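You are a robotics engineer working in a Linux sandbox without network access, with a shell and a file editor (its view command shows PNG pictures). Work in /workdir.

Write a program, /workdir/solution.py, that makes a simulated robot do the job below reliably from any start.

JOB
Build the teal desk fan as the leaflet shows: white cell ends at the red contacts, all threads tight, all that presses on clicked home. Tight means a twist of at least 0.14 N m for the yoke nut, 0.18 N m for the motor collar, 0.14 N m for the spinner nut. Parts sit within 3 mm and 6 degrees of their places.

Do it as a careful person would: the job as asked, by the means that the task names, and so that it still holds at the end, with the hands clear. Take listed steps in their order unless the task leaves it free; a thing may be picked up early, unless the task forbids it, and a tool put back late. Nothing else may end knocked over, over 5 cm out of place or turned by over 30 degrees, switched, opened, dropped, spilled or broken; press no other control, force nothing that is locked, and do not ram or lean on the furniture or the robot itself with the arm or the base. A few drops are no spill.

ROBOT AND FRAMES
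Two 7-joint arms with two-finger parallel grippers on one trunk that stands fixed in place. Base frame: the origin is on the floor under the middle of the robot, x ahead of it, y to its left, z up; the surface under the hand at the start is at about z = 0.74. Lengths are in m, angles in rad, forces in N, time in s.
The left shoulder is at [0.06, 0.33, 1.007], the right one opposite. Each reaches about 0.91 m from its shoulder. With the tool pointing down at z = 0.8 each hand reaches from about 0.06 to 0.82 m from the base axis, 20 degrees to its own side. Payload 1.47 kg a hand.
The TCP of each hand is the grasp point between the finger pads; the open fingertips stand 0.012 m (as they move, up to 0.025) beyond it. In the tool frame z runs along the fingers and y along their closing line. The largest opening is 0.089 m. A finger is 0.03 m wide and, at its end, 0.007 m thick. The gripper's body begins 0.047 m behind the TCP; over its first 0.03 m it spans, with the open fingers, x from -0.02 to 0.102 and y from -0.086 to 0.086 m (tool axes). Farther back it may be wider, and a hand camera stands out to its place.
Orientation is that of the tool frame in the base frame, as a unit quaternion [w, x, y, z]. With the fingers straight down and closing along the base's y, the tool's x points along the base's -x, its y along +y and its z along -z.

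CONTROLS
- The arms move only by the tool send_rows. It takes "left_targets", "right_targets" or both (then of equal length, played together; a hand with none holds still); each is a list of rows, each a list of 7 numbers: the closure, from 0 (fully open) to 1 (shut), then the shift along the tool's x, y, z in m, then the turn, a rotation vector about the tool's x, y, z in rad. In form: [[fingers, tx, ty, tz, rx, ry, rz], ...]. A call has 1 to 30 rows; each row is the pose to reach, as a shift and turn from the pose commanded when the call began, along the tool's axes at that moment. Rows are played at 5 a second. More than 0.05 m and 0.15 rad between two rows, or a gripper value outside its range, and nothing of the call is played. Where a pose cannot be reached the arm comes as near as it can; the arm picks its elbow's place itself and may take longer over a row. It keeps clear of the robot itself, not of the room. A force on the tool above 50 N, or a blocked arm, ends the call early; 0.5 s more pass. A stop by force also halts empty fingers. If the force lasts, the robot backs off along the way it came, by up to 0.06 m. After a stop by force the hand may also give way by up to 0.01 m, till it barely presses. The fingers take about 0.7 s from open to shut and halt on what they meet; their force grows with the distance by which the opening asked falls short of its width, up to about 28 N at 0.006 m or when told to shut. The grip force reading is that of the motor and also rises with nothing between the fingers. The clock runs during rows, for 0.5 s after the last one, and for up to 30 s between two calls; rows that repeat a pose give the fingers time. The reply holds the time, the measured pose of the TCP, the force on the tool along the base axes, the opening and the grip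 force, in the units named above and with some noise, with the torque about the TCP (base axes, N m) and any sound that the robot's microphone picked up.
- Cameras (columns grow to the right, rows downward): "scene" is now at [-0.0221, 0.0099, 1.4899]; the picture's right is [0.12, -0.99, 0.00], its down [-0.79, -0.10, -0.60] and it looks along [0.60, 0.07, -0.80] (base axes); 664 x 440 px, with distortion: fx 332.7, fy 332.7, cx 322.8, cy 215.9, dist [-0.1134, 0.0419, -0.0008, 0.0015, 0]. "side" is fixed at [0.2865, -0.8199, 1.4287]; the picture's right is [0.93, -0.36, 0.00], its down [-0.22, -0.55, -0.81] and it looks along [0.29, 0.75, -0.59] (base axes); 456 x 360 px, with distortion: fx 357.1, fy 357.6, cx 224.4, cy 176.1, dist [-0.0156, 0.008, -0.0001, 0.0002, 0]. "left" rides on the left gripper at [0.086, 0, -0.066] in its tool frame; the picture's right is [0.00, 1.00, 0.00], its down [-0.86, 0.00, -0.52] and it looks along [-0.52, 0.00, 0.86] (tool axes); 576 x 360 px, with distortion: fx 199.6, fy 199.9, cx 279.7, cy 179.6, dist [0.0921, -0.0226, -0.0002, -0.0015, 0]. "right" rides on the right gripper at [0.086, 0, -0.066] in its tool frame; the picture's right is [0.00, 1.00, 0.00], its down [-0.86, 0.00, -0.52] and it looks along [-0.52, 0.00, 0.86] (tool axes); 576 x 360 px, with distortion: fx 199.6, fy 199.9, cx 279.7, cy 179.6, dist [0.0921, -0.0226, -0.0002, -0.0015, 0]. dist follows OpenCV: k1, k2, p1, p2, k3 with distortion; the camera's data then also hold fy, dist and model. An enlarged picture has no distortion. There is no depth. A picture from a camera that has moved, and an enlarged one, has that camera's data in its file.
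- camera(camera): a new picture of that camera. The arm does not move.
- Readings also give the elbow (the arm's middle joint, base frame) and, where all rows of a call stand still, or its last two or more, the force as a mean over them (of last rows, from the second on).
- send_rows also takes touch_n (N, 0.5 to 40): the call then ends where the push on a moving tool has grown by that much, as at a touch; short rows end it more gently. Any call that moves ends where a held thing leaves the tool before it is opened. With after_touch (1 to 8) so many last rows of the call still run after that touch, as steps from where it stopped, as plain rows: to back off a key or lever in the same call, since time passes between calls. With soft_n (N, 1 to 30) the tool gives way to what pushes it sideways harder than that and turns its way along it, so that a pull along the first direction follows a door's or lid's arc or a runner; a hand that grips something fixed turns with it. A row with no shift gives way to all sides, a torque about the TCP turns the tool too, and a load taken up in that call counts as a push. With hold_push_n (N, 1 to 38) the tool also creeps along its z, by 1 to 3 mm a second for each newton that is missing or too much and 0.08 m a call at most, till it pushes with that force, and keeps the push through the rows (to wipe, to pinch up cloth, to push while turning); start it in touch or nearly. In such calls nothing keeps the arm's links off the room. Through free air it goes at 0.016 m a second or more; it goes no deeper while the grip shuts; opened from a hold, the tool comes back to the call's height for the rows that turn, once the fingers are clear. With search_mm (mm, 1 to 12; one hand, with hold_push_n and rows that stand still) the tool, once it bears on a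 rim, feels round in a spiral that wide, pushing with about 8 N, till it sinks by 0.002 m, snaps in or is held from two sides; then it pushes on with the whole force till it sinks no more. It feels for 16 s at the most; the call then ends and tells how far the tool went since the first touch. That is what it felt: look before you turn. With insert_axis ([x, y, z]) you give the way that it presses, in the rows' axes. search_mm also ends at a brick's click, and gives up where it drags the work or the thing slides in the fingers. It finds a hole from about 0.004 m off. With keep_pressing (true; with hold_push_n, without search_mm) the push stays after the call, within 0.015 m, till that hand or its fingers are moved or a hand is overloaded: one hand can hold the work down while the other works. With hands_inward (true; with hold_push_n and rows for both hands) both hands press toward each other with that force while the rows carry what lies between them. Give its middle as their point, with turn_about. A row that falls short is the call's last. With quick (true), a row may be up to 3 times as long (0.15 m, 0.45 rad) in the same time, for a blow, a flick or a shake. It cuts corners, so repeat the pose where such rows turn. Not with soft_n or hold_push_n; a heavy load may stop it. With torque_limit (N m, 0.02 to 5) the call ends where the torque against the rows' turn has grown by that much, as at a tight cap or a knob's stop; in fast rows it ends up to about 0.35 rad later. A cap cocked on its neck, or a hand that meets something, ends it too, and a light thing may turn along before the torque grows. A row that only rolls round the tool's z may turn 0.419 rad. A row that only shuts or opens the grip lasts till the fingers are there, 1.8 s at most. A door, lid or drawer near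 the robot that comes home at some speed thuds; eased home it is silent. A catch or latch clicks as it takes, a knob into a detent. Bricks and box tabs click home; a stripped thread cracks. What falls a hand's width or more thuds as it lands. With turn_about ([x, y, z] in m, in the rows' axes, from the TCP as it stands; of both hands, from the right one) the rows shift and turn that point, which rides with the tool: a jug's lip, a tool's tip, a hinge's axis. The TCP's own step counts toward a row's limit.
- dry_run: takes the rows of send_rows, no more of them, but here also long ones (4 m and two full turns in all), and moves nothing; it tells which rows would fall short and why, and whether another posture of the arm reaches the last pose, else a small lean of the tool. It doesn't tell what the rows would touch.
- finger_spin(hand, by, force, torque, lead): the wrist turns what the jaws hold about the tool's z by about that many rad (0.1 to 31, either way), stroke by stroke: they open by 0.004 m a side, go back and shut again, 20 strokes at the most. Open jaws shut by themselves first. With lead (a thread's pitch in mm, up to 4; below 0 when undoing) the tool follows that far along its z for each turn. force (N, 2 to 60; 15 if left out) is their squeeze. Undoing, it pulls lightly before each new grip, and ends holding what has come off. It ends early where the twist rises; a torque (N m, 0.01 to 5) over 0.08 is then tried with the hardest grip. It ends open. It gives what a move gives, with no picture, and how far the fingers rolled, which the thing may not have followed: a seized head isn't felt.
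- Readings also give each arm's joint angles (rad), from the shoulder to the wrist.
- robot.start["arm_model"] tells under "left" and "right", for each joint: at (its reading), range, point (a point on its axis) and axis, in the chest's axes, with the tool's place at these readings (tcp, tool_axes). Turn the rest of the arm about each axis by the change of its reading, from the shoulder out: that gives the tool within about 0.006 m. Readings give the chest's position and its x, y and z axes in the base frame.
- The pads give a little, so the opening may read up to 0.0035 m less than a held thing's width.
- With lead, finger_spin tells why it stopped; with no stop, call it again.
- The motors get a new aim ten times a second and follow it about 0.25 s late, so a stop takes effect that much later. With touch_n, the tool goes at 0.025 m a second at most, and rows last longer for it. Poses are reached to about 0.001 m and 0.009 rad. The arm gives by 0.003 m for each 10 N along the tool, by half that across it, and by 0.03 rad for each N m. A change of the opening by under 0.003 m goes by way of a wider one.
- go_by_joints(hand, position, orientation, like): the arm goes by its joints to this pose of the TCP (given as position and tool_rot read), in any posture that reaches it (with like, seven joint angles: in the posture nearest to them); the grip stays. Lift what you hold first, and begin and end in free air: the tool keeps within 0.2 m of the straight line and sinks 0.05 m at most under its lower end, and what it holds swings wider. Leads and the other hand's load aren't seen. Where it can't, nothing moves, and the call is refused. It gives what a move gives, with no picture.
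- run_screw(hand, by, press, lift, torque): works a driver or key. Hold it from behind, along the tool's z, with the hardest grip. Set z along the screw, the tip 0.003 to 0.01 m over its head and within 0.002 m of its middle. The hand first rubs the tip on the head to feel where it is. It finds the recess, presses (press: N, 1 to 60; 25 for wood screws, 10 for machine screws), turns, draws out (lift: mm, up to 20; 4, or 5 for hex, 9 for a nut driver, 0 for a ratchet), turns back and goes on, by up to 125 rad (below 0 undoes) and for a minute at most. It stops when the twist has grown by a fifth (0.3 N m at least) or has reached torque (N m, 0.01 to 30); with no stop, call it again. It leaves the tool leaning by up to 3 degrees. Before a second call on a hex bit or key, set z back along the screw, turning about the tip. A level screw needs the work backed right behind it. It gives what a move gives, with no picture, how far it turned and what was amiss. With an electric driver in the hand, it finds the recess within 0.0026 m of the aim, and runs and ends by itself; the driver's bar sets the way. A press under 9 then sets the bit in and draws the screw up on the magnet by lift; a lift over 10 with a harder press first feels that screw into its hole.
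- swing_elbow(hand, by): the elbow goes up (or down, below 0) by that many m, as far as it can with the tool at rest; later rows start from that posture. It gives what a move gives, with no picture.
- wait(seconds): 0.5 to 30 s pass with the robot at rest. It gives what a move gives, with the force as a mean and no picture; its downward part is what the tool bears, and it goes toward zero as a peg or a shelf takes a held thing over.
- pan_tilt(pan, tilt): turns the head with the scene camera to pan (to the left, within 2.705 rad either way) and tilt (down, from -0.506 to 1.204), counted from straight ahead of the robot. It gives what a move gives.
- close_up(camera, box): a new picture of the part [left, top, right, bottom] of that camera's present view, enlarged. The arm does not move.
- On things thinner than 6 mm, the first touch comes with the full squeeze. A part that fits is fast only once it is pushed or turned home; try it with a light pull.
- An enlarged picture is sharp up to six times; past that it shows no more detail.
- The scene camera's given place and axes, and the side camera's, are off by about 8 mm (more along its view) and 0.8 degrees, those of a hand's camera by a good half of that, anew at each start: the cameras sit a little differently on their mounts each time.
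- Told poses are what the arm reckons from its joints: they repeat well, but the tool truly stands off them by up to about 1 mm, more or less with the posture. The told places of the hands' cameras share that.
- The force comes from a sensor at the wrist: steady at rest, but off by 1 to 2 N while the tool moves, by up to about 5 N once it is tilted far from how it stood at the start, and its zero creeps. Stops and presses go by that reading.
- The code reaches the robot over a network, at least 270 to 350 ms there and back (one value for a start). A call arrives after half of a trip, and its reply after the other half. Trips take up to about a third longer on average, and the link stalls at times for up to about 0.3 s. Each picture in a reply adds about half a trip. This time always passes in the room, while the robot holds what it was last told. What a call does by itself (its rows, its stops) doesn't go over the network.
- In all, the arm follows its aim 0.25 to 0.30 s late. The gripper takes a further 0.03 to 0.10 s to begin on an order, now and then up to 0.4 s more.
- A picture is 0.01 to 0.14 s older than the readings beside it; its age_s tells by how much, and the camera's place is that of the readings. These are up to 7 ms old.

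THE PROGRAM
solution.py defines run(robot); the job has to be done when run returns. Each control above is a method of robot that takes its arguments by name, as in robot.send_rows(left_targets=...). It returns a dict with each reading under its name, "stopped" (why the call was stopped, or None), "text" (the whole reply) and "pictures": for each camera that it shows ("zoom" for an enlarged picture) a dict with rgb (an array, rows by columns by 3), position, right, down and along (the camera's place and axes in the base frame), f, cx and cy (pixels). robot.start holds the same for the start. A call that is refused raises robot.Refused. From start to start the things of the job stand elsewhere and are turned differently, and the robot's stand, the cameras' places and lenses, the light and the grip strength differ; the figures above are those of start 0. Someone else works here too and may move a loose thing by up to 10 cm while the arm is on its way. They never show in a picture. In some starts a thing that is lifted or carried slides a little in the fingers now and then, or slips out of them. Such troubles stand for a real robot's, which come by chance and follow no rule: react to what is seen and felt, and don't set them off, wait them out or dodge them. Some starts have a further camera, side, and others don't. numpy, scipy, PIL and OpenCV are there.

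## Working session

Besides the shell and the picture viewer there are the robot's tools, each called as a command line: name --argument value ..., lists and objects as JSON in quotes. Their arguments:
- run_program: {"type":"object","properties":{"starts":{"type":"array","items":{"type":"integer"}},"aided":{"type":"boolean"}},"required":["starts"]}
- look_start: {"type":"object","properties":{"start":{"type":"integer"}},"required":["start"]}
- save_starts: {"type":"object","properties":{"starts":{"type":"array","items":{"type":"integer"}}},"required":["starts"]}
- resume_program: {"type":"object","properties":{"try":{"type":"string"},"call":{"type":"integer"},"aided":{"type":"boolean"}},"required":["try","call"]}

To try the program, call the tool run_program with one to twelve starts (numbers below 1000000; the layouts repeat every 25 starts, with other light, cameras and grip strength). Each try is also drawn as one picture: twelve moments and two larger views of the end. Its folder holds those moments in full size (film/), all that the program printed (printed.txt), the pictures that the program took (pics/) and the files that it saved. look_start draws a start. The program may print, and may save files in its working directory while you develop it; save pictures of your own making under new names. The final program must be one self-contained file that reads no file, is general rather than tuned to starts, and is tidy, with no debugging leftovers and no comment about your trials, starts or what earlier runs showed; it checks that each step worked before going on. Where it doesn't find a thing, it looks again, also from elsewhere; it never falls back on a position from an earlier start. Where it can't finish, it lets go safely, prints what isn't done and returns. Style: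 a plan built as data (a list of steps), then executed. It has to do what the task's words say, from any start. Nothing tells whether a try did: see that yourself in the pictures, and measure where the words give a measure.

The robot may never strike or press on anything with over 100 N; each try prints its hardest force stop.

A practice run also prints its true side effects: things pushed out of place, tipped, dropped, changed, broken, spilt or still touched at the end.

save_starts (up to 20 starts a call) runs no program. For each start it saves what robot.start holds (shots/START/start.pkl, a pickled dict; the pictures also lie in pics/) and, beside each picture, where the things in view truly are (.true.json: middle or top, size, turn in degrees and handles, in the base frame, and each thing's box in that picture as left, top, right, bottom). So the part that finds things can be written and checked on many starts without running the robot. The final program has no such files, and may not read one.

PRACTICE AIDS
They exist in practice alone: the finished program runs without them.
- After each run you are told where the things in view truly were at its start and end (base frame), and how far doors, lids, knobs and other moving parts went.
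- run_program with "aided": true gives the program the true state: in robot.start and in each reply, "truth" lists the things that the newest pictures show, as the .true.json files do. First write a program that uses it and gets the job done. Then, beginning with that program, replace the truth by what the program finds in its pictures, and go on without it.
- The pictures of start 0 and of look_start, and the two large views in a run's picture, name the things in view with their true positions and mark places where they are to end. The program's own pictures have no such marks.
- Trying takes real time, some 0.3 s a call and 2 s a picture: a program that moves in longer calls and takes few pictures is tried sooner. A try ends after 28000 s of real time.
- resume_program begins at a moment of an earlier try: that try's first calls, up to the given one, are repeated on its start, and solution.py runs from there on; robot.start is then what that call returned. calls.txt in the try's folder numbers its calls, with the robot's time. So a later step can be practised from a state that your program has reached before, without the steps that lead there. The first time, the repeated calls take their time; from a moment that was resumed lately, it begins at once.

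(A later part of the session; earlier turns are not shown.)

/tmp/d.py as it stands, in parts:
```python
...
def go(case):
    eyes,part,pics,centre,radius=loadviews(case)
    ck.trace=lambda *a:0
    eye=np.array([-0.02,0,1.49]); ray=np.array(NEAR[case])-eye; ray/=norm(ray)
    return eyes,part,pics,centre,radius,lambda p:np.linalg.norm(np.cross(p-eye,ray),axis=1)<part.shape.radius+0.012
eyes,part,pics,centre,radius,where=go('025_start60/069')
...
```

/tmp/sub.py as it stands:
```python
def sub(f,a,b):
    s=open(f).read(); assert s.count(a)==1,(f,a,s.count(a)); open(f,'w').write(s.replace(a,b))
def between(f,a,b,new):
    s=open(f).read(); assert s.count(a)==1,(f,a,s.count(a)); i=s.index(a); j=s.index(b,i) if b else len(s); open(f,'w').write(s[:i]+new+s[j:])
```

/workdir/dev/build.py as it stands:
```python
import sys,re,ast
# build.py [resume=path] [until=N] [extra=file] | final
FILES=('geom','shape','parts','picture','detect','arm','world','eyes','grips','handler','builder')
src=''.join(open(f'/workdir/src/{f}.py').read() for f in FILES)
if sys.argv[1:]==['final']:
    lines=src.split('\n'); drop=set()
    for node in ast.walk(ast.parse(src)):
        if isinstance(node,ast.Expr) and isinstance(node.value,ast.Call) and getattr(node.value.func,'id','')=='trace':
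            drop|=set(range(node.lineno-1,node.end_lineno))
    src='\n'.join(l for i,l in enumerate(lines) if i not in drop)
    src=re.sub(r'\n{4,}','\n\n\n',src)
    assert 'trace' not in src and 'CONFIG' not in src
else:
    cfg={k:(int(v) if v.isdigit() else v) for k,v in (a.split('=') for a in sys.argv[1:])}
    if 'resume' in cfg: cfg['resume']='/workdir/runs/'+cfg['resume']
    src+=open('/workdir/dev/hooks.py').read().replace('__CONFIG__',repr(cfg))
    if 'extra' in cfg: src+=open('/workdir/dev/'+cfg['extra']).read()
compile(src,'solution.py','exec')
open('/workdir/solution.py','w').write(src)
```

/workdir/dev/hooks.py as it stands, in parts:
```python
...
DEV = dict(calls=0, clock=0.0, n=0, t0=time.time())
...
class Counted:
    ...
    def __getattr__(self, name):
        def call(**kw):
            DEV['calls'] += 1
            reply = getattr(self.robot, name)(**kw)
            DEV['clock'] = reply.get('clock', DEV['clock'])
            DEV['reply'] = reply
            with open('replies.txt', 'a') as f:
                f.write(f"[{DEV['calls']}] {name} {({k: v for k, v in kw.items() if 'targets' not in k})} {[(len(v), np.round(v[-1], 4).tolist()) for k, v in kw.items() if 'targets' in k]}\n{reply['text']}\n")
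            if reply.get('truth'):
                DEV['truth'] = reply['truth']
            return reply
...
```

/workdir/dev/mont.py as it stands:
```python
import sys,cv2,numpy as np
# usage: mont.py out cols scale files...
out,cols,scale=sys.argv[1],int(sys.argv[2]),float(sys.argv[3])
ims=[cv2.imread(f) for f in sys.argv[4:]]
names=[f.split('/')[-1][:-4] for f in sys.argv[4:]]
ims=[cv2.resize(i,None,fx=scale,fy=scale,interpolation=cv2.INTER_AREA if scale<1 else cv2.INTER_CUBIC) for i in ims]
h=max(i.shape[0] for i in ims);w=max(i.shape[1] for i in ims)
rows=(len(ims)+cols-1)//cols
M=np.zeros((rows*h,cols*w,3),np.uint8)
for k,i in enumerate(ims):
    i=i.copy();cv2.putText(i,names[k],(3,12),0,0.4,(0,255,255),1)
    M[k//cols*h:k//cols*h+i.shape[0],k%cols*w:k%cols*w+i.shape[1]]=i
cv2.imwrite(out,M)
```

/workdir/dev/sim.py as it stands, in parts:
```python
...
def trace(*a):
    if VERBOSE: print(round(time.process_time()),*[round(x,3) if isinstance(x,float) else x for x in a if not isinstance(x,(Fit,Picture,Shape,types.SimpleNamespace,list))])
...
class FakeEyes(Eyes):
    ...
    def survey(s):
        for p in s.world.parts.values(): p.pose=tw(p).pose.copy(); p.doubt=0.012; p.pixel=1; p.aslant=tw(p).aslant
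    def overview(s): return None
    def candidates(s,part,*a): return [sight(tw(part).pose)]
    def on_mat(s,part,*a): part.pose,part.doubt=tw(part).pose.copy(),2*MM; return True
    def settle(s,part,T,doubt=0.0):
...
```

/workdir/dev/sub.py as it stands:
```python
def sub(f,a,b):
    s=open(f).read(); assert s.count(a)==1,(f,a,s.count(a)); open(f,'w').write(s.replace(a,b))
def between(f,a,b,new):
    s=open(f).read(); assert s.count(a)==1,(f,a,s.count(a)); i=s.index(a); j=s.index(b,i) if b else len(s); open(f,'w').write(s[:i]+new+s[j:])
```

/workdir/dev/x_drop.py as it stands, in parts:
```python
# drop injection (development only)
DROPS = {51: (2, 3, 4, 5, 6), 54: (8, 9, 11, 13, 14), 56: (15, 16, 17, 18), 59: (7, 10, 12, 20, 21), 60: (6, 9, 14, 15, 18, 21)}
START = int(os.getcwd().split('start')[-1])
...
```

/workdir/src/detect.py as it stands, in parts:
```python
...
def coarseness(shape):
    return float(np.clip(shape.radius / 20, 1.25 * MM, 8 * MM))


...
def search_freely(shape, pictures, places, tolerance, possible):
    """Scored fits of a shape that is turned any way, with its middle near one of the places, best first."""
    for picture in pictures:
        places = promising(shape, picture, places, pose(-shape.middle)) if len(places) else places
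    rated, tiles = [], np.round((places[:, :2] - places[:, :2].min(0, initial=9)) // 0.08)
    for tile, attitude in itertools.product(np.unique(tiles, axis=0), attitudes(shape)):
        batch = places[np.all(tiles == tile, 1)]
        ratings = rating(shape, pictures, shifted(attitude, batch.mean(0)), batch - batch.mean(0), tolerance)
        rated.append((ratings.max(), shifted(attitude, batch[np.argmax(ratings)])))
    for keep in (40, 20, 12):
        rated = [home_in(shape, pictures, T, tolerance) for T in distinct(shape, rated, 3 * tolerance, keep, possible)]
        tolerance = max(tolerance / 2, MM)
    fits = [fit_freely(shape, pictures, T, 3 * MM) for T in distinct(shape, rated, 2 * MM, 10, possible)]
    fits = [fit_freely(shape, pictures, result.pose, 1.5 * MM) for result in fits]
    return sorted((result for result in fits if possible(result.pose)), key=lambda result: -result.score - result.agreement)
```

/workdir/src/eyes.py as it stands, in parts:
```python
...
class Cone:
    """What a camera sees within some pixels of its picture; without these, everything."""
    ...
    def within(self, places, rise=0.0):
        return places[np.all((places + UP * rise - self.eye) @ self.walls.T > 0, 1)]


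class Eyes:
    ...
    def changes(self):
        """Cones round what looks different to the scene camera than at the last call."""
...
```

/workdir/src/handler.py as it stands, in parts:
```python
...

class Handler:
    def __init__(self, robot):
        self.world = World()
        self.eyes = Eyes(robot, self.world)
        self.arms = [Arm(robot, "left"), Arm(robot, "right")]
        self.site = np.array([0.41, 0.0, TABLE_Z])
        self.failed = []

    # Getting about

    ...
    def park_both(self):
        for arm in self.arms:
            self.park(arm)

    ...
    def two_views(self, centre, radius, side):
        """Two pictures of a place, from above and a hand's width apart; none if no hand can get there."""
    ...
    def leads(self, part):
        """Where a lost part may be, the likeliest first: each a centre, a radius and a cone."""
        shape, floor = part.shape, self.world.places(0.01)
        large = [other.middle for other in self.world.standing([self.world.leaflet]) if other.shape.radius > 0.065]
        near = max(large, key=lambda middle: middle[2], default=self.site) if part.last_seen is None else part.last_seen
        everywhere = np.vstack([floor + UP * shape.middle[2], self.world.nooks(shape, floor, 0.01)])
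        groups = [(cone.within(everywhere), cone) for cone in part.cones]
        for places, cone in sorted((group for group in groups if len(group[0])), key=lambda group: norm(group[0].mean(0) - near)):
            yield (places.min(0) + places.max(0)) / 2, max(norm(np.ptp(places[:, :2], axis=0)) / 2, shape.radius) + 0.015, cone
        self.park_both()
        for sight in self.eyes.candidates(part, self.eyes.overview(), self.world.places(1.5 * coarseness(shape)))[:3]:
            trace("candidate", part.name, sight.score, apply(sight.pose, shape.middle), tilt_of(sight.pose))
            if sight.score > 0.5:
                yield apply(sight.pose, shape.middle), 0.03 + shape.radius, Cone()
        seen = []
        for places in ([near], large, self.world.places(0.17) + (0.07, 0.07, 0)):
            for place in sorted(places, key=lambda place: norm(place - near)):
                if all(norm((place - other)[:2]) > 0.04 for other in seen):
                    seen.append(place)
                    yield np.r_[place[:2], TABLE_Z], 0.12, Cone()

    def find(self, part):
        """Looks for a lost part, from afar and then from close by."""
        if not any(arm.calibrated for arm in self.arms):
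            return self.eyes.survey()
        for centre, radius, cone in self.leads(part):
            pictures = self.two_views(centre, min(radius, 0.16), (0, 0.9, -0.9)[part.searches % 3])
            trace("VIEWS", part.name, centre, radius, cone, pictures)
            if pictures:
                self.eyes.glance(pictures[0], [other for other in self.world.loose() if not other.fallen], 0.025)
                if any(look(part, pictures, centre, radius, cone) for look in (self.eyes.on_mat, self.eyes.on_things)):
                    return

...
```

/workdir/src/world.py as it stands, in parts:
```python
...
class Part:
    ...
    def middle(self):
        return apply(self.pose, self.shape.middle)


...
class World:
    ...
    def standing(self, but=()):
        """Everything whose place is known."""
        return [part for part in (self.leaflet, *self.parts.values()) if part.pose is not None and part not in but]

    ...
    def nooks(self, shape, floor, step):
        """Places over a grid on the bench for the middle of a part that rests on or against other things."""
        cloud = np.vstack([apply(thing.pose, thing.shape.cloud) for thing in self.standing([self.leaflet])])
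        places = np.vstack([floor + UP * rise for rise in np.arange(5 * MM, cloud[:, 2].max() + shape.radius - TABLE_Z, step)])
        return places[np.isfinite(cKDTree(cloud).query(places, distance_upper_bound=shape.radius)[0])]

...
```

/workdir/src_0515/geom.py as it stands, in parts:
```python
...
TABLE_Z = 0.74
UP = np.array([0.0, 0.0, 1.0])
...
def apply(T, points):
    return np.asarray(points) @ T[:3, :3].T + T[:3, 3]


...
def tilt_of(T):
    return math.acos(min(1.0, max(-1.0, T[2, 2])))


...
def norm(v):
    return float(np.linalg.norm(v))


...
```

```bash
cd /workdir/dev; sed -i 's/lambda p:np.linalg.norm(np.cross(p-eye,ray),axis=1)<part.shape.radius+0.012/Tube(NEAR[case],part.shape.radius+0.012)/' /tmp/d.py; python /tmp/d.py;  python tfind.py p 025_start60/069 >/dev/null; python tgrasp.py /tmp/w_025_start60_069.pkl
```

```text
0.8772084414958954 0.7084722211650161 [299.36  31.91 753.58]
[1, 1]
0.00545 [array([[0.77, 0.54, 1.  ]], dtype=float32), array([[0.85, 0.76, 1.  ]], dtype=float32)] [0.55]
0.0027 [array([[0.86, 0.74, 1.  ]], dtype=float32), array([[0.9 , 0.81, 1.  ]], dtype=float32)] [0.72]
0.00136 [array([[0.91, 0.87, 1.  ]], dtype=float32), array([[0.91, 0.95, 0.99]], dtype=float32)] [0.86]
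40 [0.68 0.63 0.44] nearest [(0.38, 16, 38), (0.39, 9, 12), (0.48, 27, 25)]
20 [0.77 0.75 0.5 ] nearest [(0.45, 10, 13), (0.47, 17, 11), (0.6, 20, 14)]
12 [0.6  0.56 0.45] nearest [(0.49, 13, 4), (0.62, 13, 0), (0.67, 15, 9)]
10 [0.49 0.46 0.39] nearest [(0.49, 13, 0), (0.6, 13, 7), (0.64, 12, 6)]
/tmp/w_025_start60_069.pkl board [0.3  0.03 0.75] 2.12
  awkward False 491 -> ('left', -14, np.float64(75.8), 88.9, 2.5) 0.7 s
  rest [0.39 0.5  0.76] 2.116564122219719 drop 0.0
```

```bash
cd /workdir/src; cat > /tmp/e8.py <<'EOF'
from sub import *
sub('detect.py', "for keep in (40, 20, 12):", "for keep in (60, 40, 15):")
between('handler.py', '''        """Where a lost part may be, the likeliest''', '''            if pictures:
''', '''        """Where a lost part may be, the likeliest first: each a centre, a radius, a side to look from and a cone."""
        shape, floor = part.shape, self.world.places(0.01)
        large = [other.middle for other in self.world.standing([self.world.leaflet]) if other.shape.radius > 0.065]
        near = max(large, key=lambda middle: middle[2], default=self.site) if part.last_seen is None else part.last_seen
        everywhere = np.vstack([floor + UP * shape.middle[2], self.world.nooks(shape, floor, 0.01)])
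        changed = [(cone.within(everywhere), cone) for cone in part.cones]
        changed = sorted((item for item in changed if len(item[0])), key=lambda item: norm((item[0].mean(0) - near)[:2]))
        for side, (places, cone) in itertools.product(SIDES, changed):
            radius = max(norm(np.ptp(places[:, :2], axis=0)) / 2, shape.radius) + 0.015
            yield (places.min(0) + places.max(0)) / 2, radius, side, cone
        self.park_both()
        side, seen = SIDES[part.searches % len(SIDES)], []
        for sight in self.eyes.candidates(part, self.eyes.overview(), self.world.places(1.5 * coarseness(shape)))[:3]:
            trace("candidate", part.name, sight.score, apply(sight.pose, shape.middle), tilt_of(sight.pose))
            if sight.score > 0.5:
                yield apply(sight.pose, shape.middle), 0.03 + shape.radius, side, Cone()
        for places in ([near], large, self.world.places(0.17) + (0.07, 0.07, 0)):
            for place in sorted(places, key=lambda place: norm(place - near)):
                if all(norm((place - other)[:2]) > 0.04 for other in seen):
                    seen.append(place)
                    yield np.r_[place[:2], TABLE_Z], 0.12, side, Cone()

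    def find(self, part):
        """Looks for a lost part, from afar and then from close by."""
        if not any(arm.calibrated for arm in self.arms):
            return self.eyes.survey()
        for centre, radius, side, cone in self.leads(part):
            pictures = self.two_views(centre, min(radius, 0.16), side)
            trace("VIEWS", part.name, centre, radius, cone, pictures)
''')
sub('handler.py', '''class Handler:
''', '''SIDES = (0.0, 0.9, -0.9)


class Handler:
''')
EOF
PYTHONPATH=../dev python /tmp/e8.py; cd ../dev; python - <<'EOF'
from sub import *
sub('sim.py',"    def overview(s): return None\n","    def overview(s): return None\n    def changes(s): return ()\n")
EOF
(timeout 500 python sim2.py 0 30 near > /tmp/s1.txt 2>&1 & timeout 500 python sim.py 0 6 0.05 > /tmp/s2.txt 2>&1; wait); cut -c1-200 /tmp/s1.txt /tmp/s2.txt
```

```text
0 ok weight1 at [ 0.14 -0.03] site [0.41 0.  ] tilt 90 gap 1 fetch 0 stood 0 cpu 0  
1 ok weight2 at [-0.01 -0.11] site [ 0.41 -0.02] tilt 90 gap 8 fetch 0 stood 1 cpu 1  
2 ok cell1 at [ 0.15 -0.04] site [0.41 0.08] tilt 0 gap 55 fetch 0 stood 0 cpu 0  
3 ok cell2 at [ 0.1  -0.11] site [0.41 0.08] tilt 0 gap 18 fetch 0 stood 0 cpu 0  
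4 ok board at [ 0.05 -0.14] site [0.41 0.  ] tilt 108 gap 16 fetch 0 stood 1 cpu 1  
5 ok shell at [0.03 0.2 ] site [0.41 0.02] tilt 0 gap 45 fetch 0 stood 0 cpu 0  
6 ok knob1 at [0.03 0.13] site [ 0.41 -0.02] tilt 0 gap 48 fetch 0 stood 0 cpu 1  
7 FAIL x knob2 at [ 0.02 -0.08] site [0.5  0.06] tilt 90 gap 3 fetch 3 stood 0 cpu 22  ['knob: the knob2 cannot be reached']
8 ok yoke at [-0.04 -0.19] site [0.35 0.08] tilt 0 gap 40 fetch 0 stood 0 cpu 0  
9 ok nut at [ 0.01 -0.13] site [0.36 0.08] tilt 0 gap 37 fetch 1 stood 0 cpu 3  
10 ok drum at [0.14 0.09] site [ 0.32 -0.03] tilt 0 gap 11 fetch 0 stood 0 cpu 1  
11 ok clip1 at [ 0.12 -0.02] site [0.39 0.02] tilt 0 gap 37 fetch 0 stood 0 cpu 0  
12 ok clip2 at [ 0.02 -0.12] site [ 0.45 -0.1 ] tilt 0 gap 32 fetch 1 stood 0 cpu 1  
13 ok motor at [ 0.16 -0.03] site [0.41 0.  ] tilt 108 gap 38 fetch 1 stood 1 cpu 1  
14 ok collar at [0.04 0.1 ] site [0.39 0.02] tilt 0 gap 3 fetch 1 stood 0 cpu 6  
15 ok impeller at [0.18 0.05] site [0.5  0.06] tilt 0 gap 52 fetch 0 stood 0 cpu 0  
16 ok spinner at [0.13 0.03] site [0.41 0.02] tilt 90 gap 56 fetch 0 stood 1 cpu 1  
17 ok grille at [0.03 0.2 ] site [0.41 0.  ] tilt 0 gap 24 fetch 0 stood 0 cpu 0  
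18 ok cap at [0.07 0.1 ] site [0.41 0.  ] tilt 90 gap 18 fetch 1 stood 1 cpu 2  
19 ok weight1 at [-0.11  0.07] site [0.41 0.  ] tilt 0 gap 35 fetch 0 stood 0 cpu 0  
20 ok weight2 at [-0.03 -0.11] site [0.41 0.  ] tilt 0 gap 15 fetch 0 stood 0 cpu 0  
21 ok cell1 at [0.16 0.  ] site [0.38 0.  ] tilt 0 gap 31 fetch 0 stood 0 cpu 0  
22 ok cell2 at [ 0.04 -0.13] site [ 0.32 -0.03] tilt 0 gap 40 fetch 0 stood 0 cpu 0  
23 ok board at [-0.04 -0.1 ] site [0.41 0.  ] tilt 0 gap 12 fetch 0 stood 0 cpu 0  
24 ok shell at [0.2  0.06] site [0.39 0.09] tilt 0 gap 33 fetch 0 stood 0 cpu 0  
25 ok knob1 at [0.11 0.01] site [0.41 0.04] tilt 0 gap 28 fetch 0 stood 0 cpu 1  
26 ok knob2 at [ 0.11 -0.03] site [0.41 0.  ] tilt 90 gap 8 fetch 1 stood 1 cpu 2  
27 ok yoke at [ 0.18 -0.08] site [0.41 0.  ] tilt 90 gap 30 fetch 0 stood 1 cpu 1  
28 ok nut at [-0.04 -0.13] site [0.41 0.02] tilt 180 gap 45 fetch 0 stood 2 cpu 1  
29 ok drum at [0.09 0.16] site [0.5  0.06] tilt 0 gap 9 fetch 0 stood 0 cpu 0  
0 layout 0 ok drops 3 fetches 5 stood 0 calls 384 cpu 7 
1 layout 1 ok drops 2 fetches 4 stood 0 calls 360 cpu 6 
2 layout 2 ok drops 1 fetches 8 stood 0 calls 395 cpu 10 
3 layout 3 ok drops 1 fetches 5 stood 0 calls 362 cpu 7 
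4 layout 4 ok drops 0 fetches 1 stood 0 calls 311 cpu 5 
5 layout 5 ok drops 2 fetches 8 stood 0 calls 407 cpu 11 
```

```bash
cd /workdir/dev; python - <<'EOF'
from sub import *
sub('hooks.py',"            DEV['calls'] += 1\n","            DEV['calls'] += 1\n            if DEV['calls'] > 1400 or time.time() - DEV['t0'] > 3300:\n                raise SystemError('too long')\n")
sub('x_drop.py',"{51: (2, 3, 4, 5, 6), 54: (8, 9, 11, 13, 14), 56: (15, 16, 17, 18), 59: (7, 10, 12, 20, 21), 60: (6, 9, 14, 15, 18, 21)}",
 "{76: (2, 3, 4, 5, 6), 79: (8, 9, 11, 13, 14), 81: (15, 16, 17, 18), 84: (7, 10, 12, 20, 21), 85: (6, 9, 14, 15, 18, 21)}")
EOF
python build.py extra=x_drop.py; df -h /workdir | tail -1
```

```text
/dev/vda        252G  7.6G   74G  10% /
```

run_program --starts '[76,79,81,84,85,78,83,87,75,77]' --aided true

```text
start 76: the program ran to its end; ended at 1501 s after 855 calls; force stops 0; side effects: none; picture: runs/029_start76/film.png
truly, at the start (base frame, m): desk fan base middle [0.571, -0.009, 0.75], turned -94.0 degrees; steel weight middle [0.702, -0.409, 0.75], turned 174.0 degrees; steel weight middle [0.406, 0.037, 0.75], turned -132.0 degrees; fan yoke middle [0.773, -0.391, 0.795], turned -87.0 degrees; fan drum middle [0.738, 0.213, 0.766], turned 92.0 degrees; fan motor middle [0.566, 0.157, 0.767], turned 15.0 degrees; desk fan impeller middle [0.545, 0.393, 0.749], turned 138.0 degrees; fan cell middle [0.599, -0.235, 0.749], turned 102.0 degrees; fan cell middle [0.393, -0.166, 0.749], turned -138.0 degrees; dial board middle [0.414, -0.371, 0.758], turned 95.0 degrees; base shell middle [0.438, 0.185, 0.765], turned 109.0 degrees; control knob middle [0.696, -0.153, 0.747], turned -68.0 degrees; control knob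 middle [0.45, -0.285, 0.747], turned 176.0 degrees; yoke nut middle [0.694, -0.023, 0.748], turned -101.0 degrees; pivot clip middle [0.795, -0.28, 0.747], turned -3.0 degrees; pivot clip middle [0.537, -0.284, 0.747], turned -48.0 degrees
truly, at the end (base frame, m): desk fan base middle [0.532, -0.001, 0.75], turned -91.0 degrees; steel weight middle [0.547, 0.05, 0.754], turned -92.0 degrees; steel weight middle [0.545, -0.053, 0.754], turned 88.0 degrees; fan yoke middle [0.546, -0.002, 0.829], turned -92.0 degrees; fan drum middle [0.547, -0.003, 0.866], turned 88.0 degrees; fan motor middle [0.546, -0.003, 0.871], turned -91.0 degrees; desk fan impeller middle [0.546, -0.003, 0.88], turned 96.0 degrees; fan cell middle [0.562, -0.002, 0.758], turned -92.0 degrees; fan cell middle [0.528, -0.001, 0.758], turned -92.0 degrees; dial board middle [0.49, 0.0, 0.766], turned 88.0 degrees; base shell middle [0.532, -0.001, 0.772], turned -91.0 degrees; control knob middle [0.489, -0.022, 0.782], turned -40.0 degrees; control knob middle [0.491, 0.022, 0.782], turned 174.0 degrees; yoke nut middle [0.546, -0.002, 0.788], turned -73.0 degrees; pivot clip middle [0.543, -0.078, 0.887], turned 88.0 degrees; pivot clip middle [0.549, 0.074, 0.887], turned 87.0 degrees
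weight: the weight1 has slipped out of the fingers
weight: the weight1 has slipped out of the fingers
cell: the cell2 has slipped out of the fingers
cell: the cell1 has slipped out of the fingers
dial board: the board has slipped out of the fingers
All steps are done.
calls 855 real 2121 cpu 113

start 79: the program ran to its end; ended at 1693 s after 1225 calls; force stops 0; side effects: none; picture: runs/029_start79/film.png
truly, at the start (base frame, m): desk fan base middle [0.595, -0.009, 0.75], turned -92.0 degrees; steel weight middle [0.61, -0.129, 0.75], turned 27.0 degrees; steel weight middle [0.587, -0.251, 0.75], turned -102.0 degrees; fan yoke middle [0.754, -0.367, 0.795], turned -96.0 degrees; fan drum middle [0.687, 0.175, 0.766], turned -77.0 degrees; fan motor middle [0.704, -0.047, 0.767], turned 76.0 degrees; desk fan impeller middle [0.423, 0.392, 0.749], turned 50.0 degrees; fan cell middle [0.55, -0.181, 0.755], turned -90.0 degrees; fan cell middle [0.405, -0.114, 0.749], turned 90.0 degrees; dial board middle [0.631, -0.452, 0.758], turned 165.0 degrees; base shell middle [0.378, 0.138, 0.765], turned 88.0 degrees; control knob middle [0.766, -0.2, 0.747], turned 136.0 degrees; control knob middle [0.635, -0.302, 0.747], turned 172.0 degrees; yoke nut middle [0.335, -0.163, 0.748], turned 136.0 degrees; pivot clip middle [0.497, -0.329, 0.747], turned -119.0 degrees; pivot clip middle [0.358, -0.305, 0.747], turned 2.0 degrees
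truly, at the end (base frame, m): desk fan base middle [0.503, -0.029, 0.75], turned -90.0 degrees; steel weight middle [0.516, 0.022, 0.754], turned 90.0 degrees; steel weight middle [0.517, -0.08, 0.754], turned -90.0 degrees; fan yoke middle [0.754, -0.367, 0.795], turned -96.0 degrees; fan drum middle [0.687, 0.175, 0.766], turned -77.0 degrees; fan motor middle [0.704, -0.047, 0.767], turned 76.0 degrees; desk fan impeller middle [0.423, 0.392, 0.749], turned 50.0 degrees; fan cell middle [0.499, -0.029, 0.758], turned -90.0 degrees; fan cell middle [0.533, -0.029, 0.757], turned -89.0 degrees; dial board middle [0.461, -0.03, 0.766], turned 90.0 degrees; base shell middle [0.503, -0.029, 0.772], turned -90.0 degrees; control knob middle [0.461, -0.008, 0.782], turned 45.0 degrees; control knob middle [0.583, -0.294, 0.747], turned -139.0 degrees; yoke nut middle [0.335, -0.163, 0.748], turned 136.0 degrees; pivot clip middle [0.497, -0.329, 0.747], turned -119.0 degrees; pivot clip middle [0.358, -0.305, 0.747], turned 2.0 degrees
knob: the knob2 has slipped out of the fingers
knob: the knob2 has slipped out of the fingers
knob: the fingers did not get the knob2
knob: the knob2 has slipped out of the fingers
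knob: the knob2 does not go home
knob: the knob2 does not go home
knob: the knob2 does not go home
knob: the knob2 does not go home
knob: the knob2 does not go home
knob: the knob2 does not go home
knob: the knob2 does not go home
knob: the knob2 does not go home
Not done: knob, yoke, yoke nut, drum, clip, clip, motor, motor collar, impeller, spinner nut, yoke square on the shell, grille, cap.
calls 1225 real 2424 cpu 94

start 81: the program ran to its end; ended at 2371 s after 1252 calls; force stops 0; side effects: df collar is still touched; picture: runs/029_start81/film.png
truly, at the start (base frame, m): desk fan base middle [0.594, 0.073, 0.75], turned -160.0 degrees; steel weight middle [0.732, -0.099, 0.75], turned -4.0 degrees; steel weight middle [0.626, -0.214, 0.75], turned 59.0 degrees; fan yoke middle [0.709, -0.305, 0.795], turned -90.0 degrees; fan drum middle [0.725, 0.289, 0.766], turned -75.0 degrees; fan motor middle [0.552, -0.074, 0.767], turned -158.0 degrees; desk fan impeller middle [0.491, 0.41, 0.749], turned 107.0 degrees; fan cell middle [0.653, -0.148, 0.749], turned 6.0 degrees; fan cell middle [0.422, -0.008, 0.755], turned -70.0 degrees; dial board middle [0.514, -0.351, 0.758], turned -41.0 degrees; base shell middle [0.519, 0.255, 0.765], turned 4.0 degrees; control knob middle [0.467, -0.232, 0.747], turned 98.0 degrees; control knob middle [0.408, 0.127, 0.747], turned -102.0 degrees; yoke nut middle [0.633, -0.071, 0.748], turned 151.0 degrees; pivot clip middle [0.545, -0.265, 0.747], turned -144.0 degrees; pivot clip middle [0.408, -0.298, 0.747], turned 98.0 degrees
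truly, at the end (base frame, m): desk fan base middle [0.308, -0.003, 0.75], turned -91.0 degrees; steel weight middle [0.323, 0.048, 0.754], turned 89.0 degrees; steel weight middle [0.321, -0.053, 0.754], turned -91.0 degrees; fan yoke middle [0.322, -0.003, 0.829], turned -91.0 degrees; fan drum middle [0.322, -0.002, 0.866], turned -91.0 degrees; fan motor middle [0.323, -0.002, 0.871], turned -91.0 degrees; desk fan impeller middle [0.491, 0.41, 0.749], turned 107.0 degrees; fan cell middle [0.338, -0.003, 0.757], turned -90.0 degrees; fan cell middle [0.304, -0.003, 0.758], turned -91.0 degrees; dial board middle [0.266, -0.002, 0.766], turned -91.0 degrees; base shell middle [0.308, -0.003, 0.772], turned -91.0 degrees; control knob middle [0.265, -0.024, 0.782], turned 82.0 degrees; control knob middle [0.266, 0.02, 0.782], turned -72.0 degrees; yoke nut middle [0.322, -0.003, 0.788], turned 178.0 degrees; pivot clip middle [0.321, -0.079, 0.887], turned -91.0 degrees; pivot clip middle [0.323, 0.073, 0.887], turned -91.0 degrees
base: the base is no longer under the hand
base: the base is not where it was seen
motor: the motor has slipped out of the fingers
motor collar: the collar has slipped out of the fingers
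motor collar: the collar does not go home
motor collar: the collar does not go home
motor collar: the collar does not go home
motor collar: the collar does not go home
motor collar: the collar does not go home
motor collar: the collar does not go home
motor collar: the collar does not go home
motor collar: the collar does not go home
oo long

During handling of the above exception, another exception occurred:

Traceback (most recent call last):
  File "solution.py", line 2719, in run
    _run(DEV['robot'])
    ~~~~^^^^^^^^^^^^^^
  File "solution.py", line 2577, in run
    builder.clear_hands()
    ~~~~~~~~~~~~~~~~~~~^^
  File "solution.py", line 2263, in clear_hands
    self.set_down(arm, self.resting_place(arm))
    ~~~~~~~~~~~~~^^^^^^^^^^^^^^^^^^^^^^^^^^^^^^
  File "solution.py", line 2102, in set_down
    self.travel(arm, raised(self.releasing(arm, T), 0.025))
    ~~~~~~~~~~~^^^^^^^^^^^^^^^^^^^^^^^^^^^^^^^^^^^^^^^^^^^^
  File "solution.py", line 1853, in travel
    self.check(arm, arm.swing(T))
                    ~~~~~~~~~^^^
  File "solution.py", line 1167, in swing
    reply = self.note(self.robot.go_by_joints(
                      ~~~~~~~~~~~~~~~~~~~~~~~^
  File "solution.py", line 2648, in call
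    raise SystemError('too long')
SystemError: too long

calls 1254 real 3302 cpu 250

start 84: the program ran to its end; ended at 904 s after 511 calls; force stops 0; side effects: none; picture: runs/029_start84/film.png
truly, at the start (base frame, m): desk fan base middle [0.618, -0.023, 0.75], turned -124.0 degrees; steel weight middle [0.649, -0.17, 0.75], turned 37.0 degrees; steel weight middle [0.347, -0.371, 0.75], turned 33.0 degrees; fan yoke middle [0.754, -0.377, 0.795], turned -87.0 degrees; fan drum middle [0.732, 0.217, 0.766], turned -99.0 degrees; fan motor middle [0.359, -0.115, 0.767], turned 38.0 degrees; desk fan impeller middle [0.483, 0.346, 0.749], turned -1.0 degrees; fan cell middle [0.452, -0.046, 0.749], turned -89.0 degrees; fan cell middle [0.531, -0.228, 0.755], turned -68.0 degrees; dial board middle [0.368, -0.211, 0.758], turned -69.0 degrees; base shell middle [0.552, 0.168, 0.765], turned -79.0 degrees; control knob middle [0.594, -0.279, 0.747], turned -7.0 degrees; control knob middle [0.797, -0.032, 0.747], turned 137.0 degrees; yoke nut middle [0.688, -0.348, 0.748], turned 68.0 degrees; pivot clip middle [0.847, -0.382, 0.747], turned -11.0 degrees; pivot clip middle [0.656, -0.267, 0.747], turned 69.0 degrees
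truly, at the end (base frame, m): desk fan base middle [0.395, 0.093, 0.75], turned -91.0 degrees; steel weight middle [0.409, 0.042, 0.754], turned 90.0 degrees; steel weight middle [0.41, 0.144, 0.754], turned 90.0 degrees; fan yoke middle [0.409, 0.093, 0.829], turned 89.0 degrees; fan drum middle [0.279, 0.097, 0.805], turned -90.0 degrees; fan motor middle [0.359, -0.115, 0.767], turned 38.0 degrees; desk fan impeller middle [0.483, 0.346, 0.749], turned -1.0 degrees; fan cell middle [0.391, 0.093, 0.758], turned -90.0 degrees; fan cell middle [0.425, 0.092, 0.758], turned -90.0 degrees; dial board middle [0.353, 0.093, 0.766], turned -91.0 degrees; base shell middle [0.395, 0.093, 0.772], turned -91.0 degrees; control knob middle [0.354, 0.115, 0.782], turned -7.0 degrees; control knob middle [0.353, 0.071, 0.782], turned -149.0 degrees; yoke nut middle [0.409, 0.093, 0.788], turned 127.0 degrees; pivot clip middle [0.847, -0.382, 0.747], turned -11.0 degrees; pivot clip middle [0.656, -0.267, 0.747], turned 69.0 degrees
cell: the fingers did not get the cell2
cell: the fingers did not get the cell2
dial board: the board is no longer under the hand
shell: the shell has slipped out of the fingers
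yoke: the yoke has slipped out of the fingers
drum: the drum has slipped out of the fingers
Not done: drum, clip, clip, motor, motor collar, impeller, spinner nut, yoke square on the shell, grille, cap.
elf.pick(functools.partial(options, awkward=False))
  File "solution.py", line 1965, in pick
    grasp = self.best_grasp(options())
  File "solution.py", line 1931, in best_grasp
    for grasp in sorted(grasps, key=lambda grasp: grasp.cost):
                 ~~~~~~^^^^^^^^^^^^^^^^^^^^^^^^^^^^^^^^^^^^^^
  File "solution.py", line 1899, in reachable
    for grasp in grasps(arm, part) if arm.sign * part.middle[1] > -0.14 and arm.calibrated else ():
                 ~~~~~~^^^^^^^^^^^
  File "solution.py", line 1753, in fetching_grasps
    grasps += toppled_grasps(arm, part, LEANS, (0, 90, -25, 25, -55, 55) if awkward else (0,))
  File "solution.py", line 1733, in toppled_grasps
    tool = frame @ flat(x, y, floor) @ grip.tool(0, lean)
                                       ~~~~~~~~~^^^^^^^^^
  File "solution.py", line 1631, in tool
    return tips @ pose((heel * MM, 0, -fingertip(self.width * MM)))
                                       ~~~~~~~~~^^^^^^^^^^^^^^^^^
  File "solution.py", line 963, in fingertip
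    return math.sqrt(0.055 ** 2 - (0.035465 - (OPEN - gap) / 2) ** 2) - 0.030039
           ~~~~~~~~~^^^^^^^^^^^^^^^^^^^^^^^^^^^^^^^^^^^^^^^^^^^^^^^^^
ValueError: math domain error

calls 511 real 1177 cpu 114

start 85: the program ran to its end; ended at 1307 s after 625 calls; force stops 0; side effects: none; picture: runs/029_start85/film.png
truly, at the start (base frame, m): desk fan base middle [0.6, -0.01, 0.75], turned -90.0 degrees; steel weight middle [0.756, -0.058, 0.75], turned 114.0 degrees; steel weight middle [0.661, -0.192, 0.75], turned -115.0 degrees; fan yoke middle [0.814, -0.373, 0.795], turned -114.0 degrees; fan drum middle [0.748, 0.161, 0.766], turned -93.0 degrees; fan motor middle [0.545, -0.313, 0.767], turned -166.0 degrees; desk fan impeller middle [0.523, 0.383, 0.749], turned 60.0 degrees; fan cell middle [0.556, -0.186, 0.755], turned -94.0 degrees; fan cell middle [0.418, -0.049, 0.749], turned -154.0 degrees; dial board middle [0.59, -0.444, 0.758], turned 43.0 degrees; base shell middle [0.531, 0.164, 0.765], turned -91.0 degrees; control knob middle [0.494, -0.072, 0.747], turned -113.0 degrees; control knob middle [0.347, -0.273, 0.747], turned -56.0 degrees; yoke nut middle [0.77, 0.002, 0.748], turned 38.0 degrees; pivot clip middle [0.642, -0.378, 0.747], turned -141.0 degrees; pivot clip middle [0.672, -0.121, 0.747], turned -97.0 degrees
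truly, at the end (base frame, m): desk fan base middle [0.366, 0.057, 0.75], turned -91.0 degrees; steel weight middle [0.378, 0.006, 0.754], turned -91.0 degrees; steel weight middle [0.38, 0.108, 0.754], turned -91.0 degrees; fan yoke middle [0.388, 0.056, 0.831], turned -91.0 degrees; fan drum middle [0.394, 0.057, 0.867], turned 89.0 degrees; fan motor middle [0.434, 0.053, 0.828], turned -2.0 degrees; desk fan impeller middle [0.523, 0.383, 0.749], turned 60.0 degrees; fan cell middle [0.396, 0.057, 0.758], turned -91.0 degrees; fan cell middle [0.362, 0.057, 0.757], turned -91.0 degrees; dial board middle [0.324, 0.058, 0.766], turned -91.0 degrees; base shell middle [0.366, 0.057, 0.772], turned -91.0 degrees; control knob middle [0.323, 0.036, 0.782], turned -96.0 degrees; control knob middle [0.324, 0.08, 0.782], turned -72.0 degrees; yoke nut middle [0.38, 0.057, 0.788], turned 169.0 degrees; pivot clip middle [0.397, -0.02, 0.888], turned 89.0 degrees; pivot clip middle [0.399, 0.132, 0.888], turned -91.0 degrees
dial board: the board has slipped out of the fingers
knob: the knob1 has slipped out of the fingers
clip: the clip2 has slipped out of the fingers
motor: the motor has slipped out of the fingers
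motor: the motor cannot be reached
motor: the motor cannot be reached
motor: the motor cannot be reached
motor: the motor cannot be reached
motor: the motor cannot be reached
motor: the motor cannot be reached
motor: the motor cannot be reached
motor: the motor cannot be reached
motor: the motor cannot be reached
Not done: motor, motor collar, impeller, spinner nut, yoke square on the shell, grille, cap.
calls 625 real 2072 cpu 635

start 78: the program ran to its end; ended at 2020 s after 1366 calls; force stops 0; side effects: none; picture: runs/029_start78/film.png
truly, at the start (base frame, m): desk fan base middle [0.597, -0.029, 0.75], turned -88.0 degrees; steel weight middle [0.668, -0.178, 0.75], turned -53.0 degrees; steel weight middle [0.399, -0.113, 0.75], turned -110.0 degrees; fan yoke middle [0.796, -0.363, 0.795], turned -91.0 degrees; fan drum middle [0.711, 0.195, 0.766], turned 77.0 degrees; fan motor middle [0.692, -0.331, 0.767], turned 160.0 degrees; desk fan impeller middle [0.429, 0.361, 0.749], turned -150.0 degrees; fan cell middle [0.477, -0.263, 0.749], turned -30.0 degrees; fan cell middle [0.591, -0.322, 0.749], turned -40.0 degrees; dial board middle [0.737, -0.506, 0.758], turned 66.0 degrees; base shell middle [0.478, 0.134, 0.765], turned -4.0 degrees; control knob middle [0.487, -0.073, 0.747], turned 128.0 degrees; control knob middle [0.702, -0.054, 0.747], turned -23.0 degrees; yoke nut middle [0.777, 0.043, 0.748], turned -147.0 degrees; pivot clip middle [0.548, -0.403, 0.747], turned 119.0 degrees; pivot clip middle [0.581, -0.506, 0.747], turned 158.0 degrees
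truly, at the end (base frame, m): desk fan base middle [0.398, 0.006, 0.75], turned -90.0 degrees; steel weight middle [0.411, -0.045, 0.754], turned 90.0 degrees; steel weight middle [0.412, 0.057, 0.754], turned -90.0 degrees; fan yoke middle [0.412, 0.006, 0.829], turned -90.0 degrees; fan drum middle [0.711, 0.195, 0.766], turned 77.0 degrees; fan motor middle [0.692, -0.331, 0.767], turned 160.0 degrees; desk fan impeller middle [0.429, 0.361, 0.749], turned -150.0 degrees; fan cell middle [0.394, 0.006, 0.758], turned -90.0 degrees; fan cell middle [0.428, 0.006, 0.757], turned -90.0 degrees; dial board middle [0.356, 0.006, 0.766], turned -90.0 degrees; base shell middle [0.398, 0.006, 0.772], turned -90.0 degrees; control knob middle [0.355, 0.028, 0.782], turned 144.0 degrees; control knob middle [0.356, -0.016, 0.782], turned -53.0 degrees; yoke nut middle [0.573, 0.309, 0.748], turned -138.0 degrees; pivot clip middle [0.548, -0.403, 0.747], turned 119.0 degrees; pivot clip middle [0.581, -0.506, 0.747], turned 158.0 degrees
shell: the shell does not go home
shell: the shell does not go home
shell: something lies under the shell
yoke nut: the nut does not go home
yoke nut: the nut does not go home
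yoke nut: the nut does not go home
yoke nut: the nut does not go home
yoke nut: the nut does not go home
yoke nut: the nut does not go home
yoke nut: the nut does not go home
yoke nut: the nut does not go home
yoke nut: the nut does not go home
yoke nut: the nut does not go home
Not done: yoke nut, drum, clip, clip, motor, motor collar, impeller, spinner nut, yoke square on the shell, grille, cap.
calls 1366 real 2809 cpu 102

start 83: the program ran to its end; ended at 1849 s after 986 calls; force stops 0; side effects: none; picture: runs/029_start83/film.png
truly, at the start (base frame, m): desk fan base middle [0.729, -0.232, 0.75], turned 100.0 degrees; steel weight middle [0.674, -0.532, 0.75], turned -89.0 degrees; steel weight middle [0.57, -0.573, 0.75], turned 9.0 degrees; fan yoke middle [0.785, -0.432, 0.795], turned -89.0 degrees; fan drum middle [0.793, 0.058, 0.766], turned -91.0 degrees; fan motor middle [0.507, -0.192, 0.767], turned 172.0 degrees; desk fan impeller middle [0.405, 0.237, 0.749], turned 137.0 degrees; fan cell middle [0.652, -0.41, 0.749], turned 140.0 degrees; fan cell middle [0.523, -0.326, 0.749], turned -81.0 degrees; dial board middle [0.904, -0.429, 0.758], turned 122.0 degrees; base shell middle [0.564, -0.047, 0.765], turned -156.0 degrees; control knob middle [0.733, -0.394, 0.747], turned 159.0 degrees; control knob middle [0.698, -0.041, 0.747], turned -86.0 degrees; yoke nut middle [0.674, -0.478, 0.748], turned 179.0 degrees; pivot clip middle [0.522, -0.26, 0.747], turned -152.0 degrees; pivot clip middle [0.571, -0.481, 0.747], turned -159.0 degrees
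truly, at the end (base frame, m): desk fan base middle [0.442, 0.094, 0.75], turned -91.0 degrees; steel weight middle [0.454, 0.043, 0.754], turned 88.0 degrees; steel weight middle [0.457, 0.145, 0.754], turned 88.0 degrees; fan yoke middle [0.455, 0.094, 0.829], turned -92.0 degrees; fan drum middle [0.455, 0.094, 0.866], turned -92.0 degrees; fan motor middle [0.455, 0.094, 0.871], turned 88.0 degrees; desk fan impeller middle [0.455, 0.094, 0.88], turned 164.0 degrees; fan cell middle [0.438, 0.094, 0.758], turned -91.0 degrees; fan cell middle [0.472, 0.093, 0.758], turned -92.0 degrees; dial board middle [0.4, 0.095, 0.766], turned -91.0 degrees; base shell middle [0.442, 0.094, 0.772], turned -91.0 degrees; control knob middle [0.399, 0.073, 0.782], turned -111.0 degrees; control knob middle [0.4, 0.117, 0.782], turned -117.0 degrees; yoke nut middle [0.456, 0.094, 0.788], turned -110.0 degrees; pivot clip middle [0.453, 0.018, 0.887], turned -92.0 degrees; pivot clip middle [0.458, 0.17, 0.887], turned -92.0 degrees
base: the base has slipped out of the fingers
base: the base has slipped out of the fingers
cell: the cell2 has slipped out of the fingers
dial board: the board is no longer under the hand
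dial board: the board is not where it was seen
drum: the drum does not go home
drum: the drum does not go home
All steps are done.
calls 986 real 2715 cpu 217

start 87: the program ran to its end; ended at 1261 s after 720 calls; force stops 0; side effects: none; picture: runs/029_start87/film.png
truly, at the start (base frame, m): desk fan base middle [0.6, -0.06, 0.75], turned -90.0 degrees; steel weight middle [0.391, -0.308, 0.75], turned 120.0 degrees; steel weight middle [0.656, -0.451, 0.75], turned -113.0 degrees; fan yoke middle [0.762, -0.431, 0.795], turned -83.0 degrees; fan drum middle [0.743, 0.127, 0.766], turned -87.0 degrees; fan motor middle [0.383, -0.139, 0.767], turned -45.0 degrees; desk fan impeller middle [0.438, 0.355, 0.749], turned 88.0 degrees; fan cell middle [0.489, -0.307, 0.749], turned 16.0 degrees; fan cell middle [0.508, -0.093, 0.749], turned 83.0 degrees; dial board middle [0.424, -0.497, 0.758], turned -153.0 degrees; base shell middle [0.482, 0.115, 0.765], turned -67.0 degrees; control knob middle [0.642, -0.261, 0.747], turned -72.0 degrees; control knob middle [0.739, -0.128, 0.747], turned -37.0 degrees; yoke nut middle [0.782, -0.075, 0.748], turned 64.0 degrees; pivot clip middle [0.589, -0.362, 0.747], turned -95.0 degrees; pivot clip middle [0.501, -0.451, 0.747], turned -102.0 degrees
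truly, at the end (base frame, m): desk fan base middle [0.409, 0.046, 0.75], turned -91.0 degrees; steel weight middle [0.424, 0.098, 0.754], turned -91.0 degrees; steel weight middle [0.422, -0.005, 0.754], turned 88.0 degrees; fan yoke middle [0.423, 0.046, 0.829], turned -91.0 degrees; fan drum middle [0.423, 0.046, 0.866], turned -91.0 degrees; fan motor middle [0.423, 0.046, 0.871], turned 89.0 degrees; desk fan impeller middle [0.423, 0.046, 0.88], turned 97.0 degrees; fan cell middle [0.405, 0.046, 0.758], turned -92.0 degrees; fan cell middle [0.439, 0.046, 0.758], turned -92.0 degrees; dial board middle [0.367, 0.047, 0.766], turned -91.0 degrees; base shell middle [0.409, 0.046, 0.772], turned -91.0 degrees; control knob middle [0.368, 0.069, 0.782], turned -73.0 degrees; control knob middle [0.367, 0.025, 0.782], turned -54.0 degrees; yoke nut middle [0.423, 0.046, 0.788], turned 106.0 degrees; pivot clip middle [0.425, 0.122, 0.887], turned 88.0 degrees; pivot clip middle [0.421, -0.03, 0.887], turned 89.0 degrees
cell: the cell2 is not where it was seen
All steps are done.
calls 720 real 1907 cpu 75

start 75: the program ran to its end; ended at 1226 s after 708 calls; force stops 0; side effects: none; picture: runs/029_start75/film.png
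truly, at the start (base frame, m): desk fan base middle [0.594, -0.018, 0.75], turned -94.0 degrees; steel weight middle [0.637, -0.136, 0.75], turned -124.0 degrees; steel weight middle [0.579, -0.302, 0.75], turned 80.0 degrees; fan yoke middle [0.866, -0.342, 0.795], turned -89.0 degrees; fan drum middle [0.697, 0.224, 0.766], turned 176.0 degrees; fan motor middle [0.71, -0.287, 0.767], turned -166.0 degrees; desk fan impeller middle [0.517, 0.428, 0.749], turned 20.0 degrees; fan cell middle [0.632, -0.239, 0.755], turned -171.0 degrees; fan cell middle [0.406, -0.198, 0.749], turned -156.0 degrees; dial board middle [0.432, -0.3, 0.758], turned -84.0 degrees; base shell middle [0.483, 0.202, 0.765], turned 8.0 degrees; control knob middle [0.517, -0.174, 0.747], turned 124.0 degrees; control knob middle [0.762, -0.014, 0.747], turned -97.0 degrees; yoke nut middle [0.706, -0.148, 0.748], turned 92.0 degrees; pivot clip middle [0.749, -0.223, 0.747], turned 104.0 degrees; pivot clip middle [0.745, -0.356, 0.747], turned 61.0 degrees
truly, at the end (base frame, m): desk fan base middle [0.408, 0.001, 0.75], turned -92.0 degrees; steel weight middle [0.42, -0.05, 0.754], turned -92.0 degrees; steel weight middle [0.424, 0.051, 0.754], turned 88.0 degrees; fan yoke middle [0.422, 0.001, 0.829], turned -93.0 degrees; fan drum middle [0.423, 0.001, 0.866], turned -93.0 degrees; fan motor middle [0.422, 0.001, 0.871], turned -93.0 degrees; desk fan impeller middle [0.422, 0.001, 0.88], turned 23.0 degrees; fan cell middle [0.438, 0.0, 0.758], turned -92.0 degrees; fan cell middle [0.404, 0.001, 0.758], turned -92.0 degrees; dial board middle [0.366, 0.003, 0.766], turned -92.0 degrees; base shell middle [0.408, 0.001, 0.772], turned -92.0 degrees; control knob middle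 [0.367, 0.025, 0.782], turned 107.0 degrees; control knob middle [0.365, -0.019, 0.782], turned -129.0 degrees; yoke nut middle [0.422, 0.001, 0.788], turned 132.0 degrees; pivot clip middle [0.426, 0.077, 0.887], turned -94.0 degrees; pivot clip middle [0.418, -0.075, 0.887], turned 87.0 degrees
cell: the fingers did not get the cell2
cell: the fingers did not get the cell2
drum: the drum is not where it was seen
All steps are done.
calls 708 real 1801 cpu 72

start 77: the program ran to its end; ended at 1338 s after 742 calls; force stops 0; side effects: none; picture: runs/029_start77/film.png
truly, at the start (base frame, m): desk fan base middle [0.476, 0.121, 0.75], turned 177.0 degrees; steel weight middle [0.904, -0.269, 0.75], turned -32.0 degrees; steel weight middle [0.815, -0.231, 0.75], turned 1.0 degrees; fan yoke middle [0.776, -0.274, 0.795], turned -90.0 degrees; fan drum middle [0.748, 0.27, 0.766], turned -89.0 degrees; fan motor middle [0.62, -0.197, 0.767], turned -104.0 degrees; desk fan impeller middle [0.506, 0.322, 0.749], turned 32.0 degrees; fan cell middle [0.601, -0.126, 0.749], turned -89.0 degrees; fan cell middle [0.518, -0.086, 0.755], turned -92.0 degrees; dial board middle [0.391, -0.004, 0.758], turned 13.0 degrees; base shell middle [0.712, 0.046, 0.765], turned -107.0 degrees; control knob middle [0.42, -0.074, 0.747], turned 136.0 degrees; control knob middle [0.547, -0.178, 0.747], turned -168.0 degrees; yoke nut middle [0.593, 0.057, 0.748], turned -106.0 degrees; pivot clip middle [0.516, 0.021, 0.747], turned 62.0 degrees; pivot clip middle [0.492, -0.313, 0.747], turned 8.0 degrees
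truly, at the end (base frame, m): desk fan base middle [0.408, 0.037, 0.75], turned -91.0 degrees; steel weight middle [0.421, -0.014, 0.754], turned 89.0 degrees; steel weight middle [0.424, 0.088, 0.754], turned 89.0 degrees; fan yoke middle [0.422, 0.037, 0.829], turned -92.0 degrees; fan drum middle [0.422, 0.038, 0.866], turned 88.0 degrees; fan motor middle [0.421, 0.038, 0.871], turned -90.0 degrees; desk fan impeller middle [0.421, 0.038, 0.88], turned 27.0 degrees; fan cell middle [0.404, 0.037, 0.757], turned -91.0 degrees; fan cell middle [0.438, 0.036, 0.758], turned -91.0 degrees; dial board middle [0.366, 0.038, 0.766], turned 89.0 degrees; base shell middle [0.408, 0.037, 0.772], turned -91.0 degrees; control knob middle [0.367, 0.06, 0.782], turned 45.0 degrees; control knob middle [0.366, 0.016, 0.782], turned 176.0 degrees; yoke nut middle [0.422, 0.037, 0.788], turned -21.0 degrees; pivot clip middle [0.419, -0.039, 0.887], turned 88.0 degrees; pivot clip middle [0.424, 0.113, 0.887], turned 88.0 degrees
All steps are done.
calls 742 real 1998 cpu 76
```

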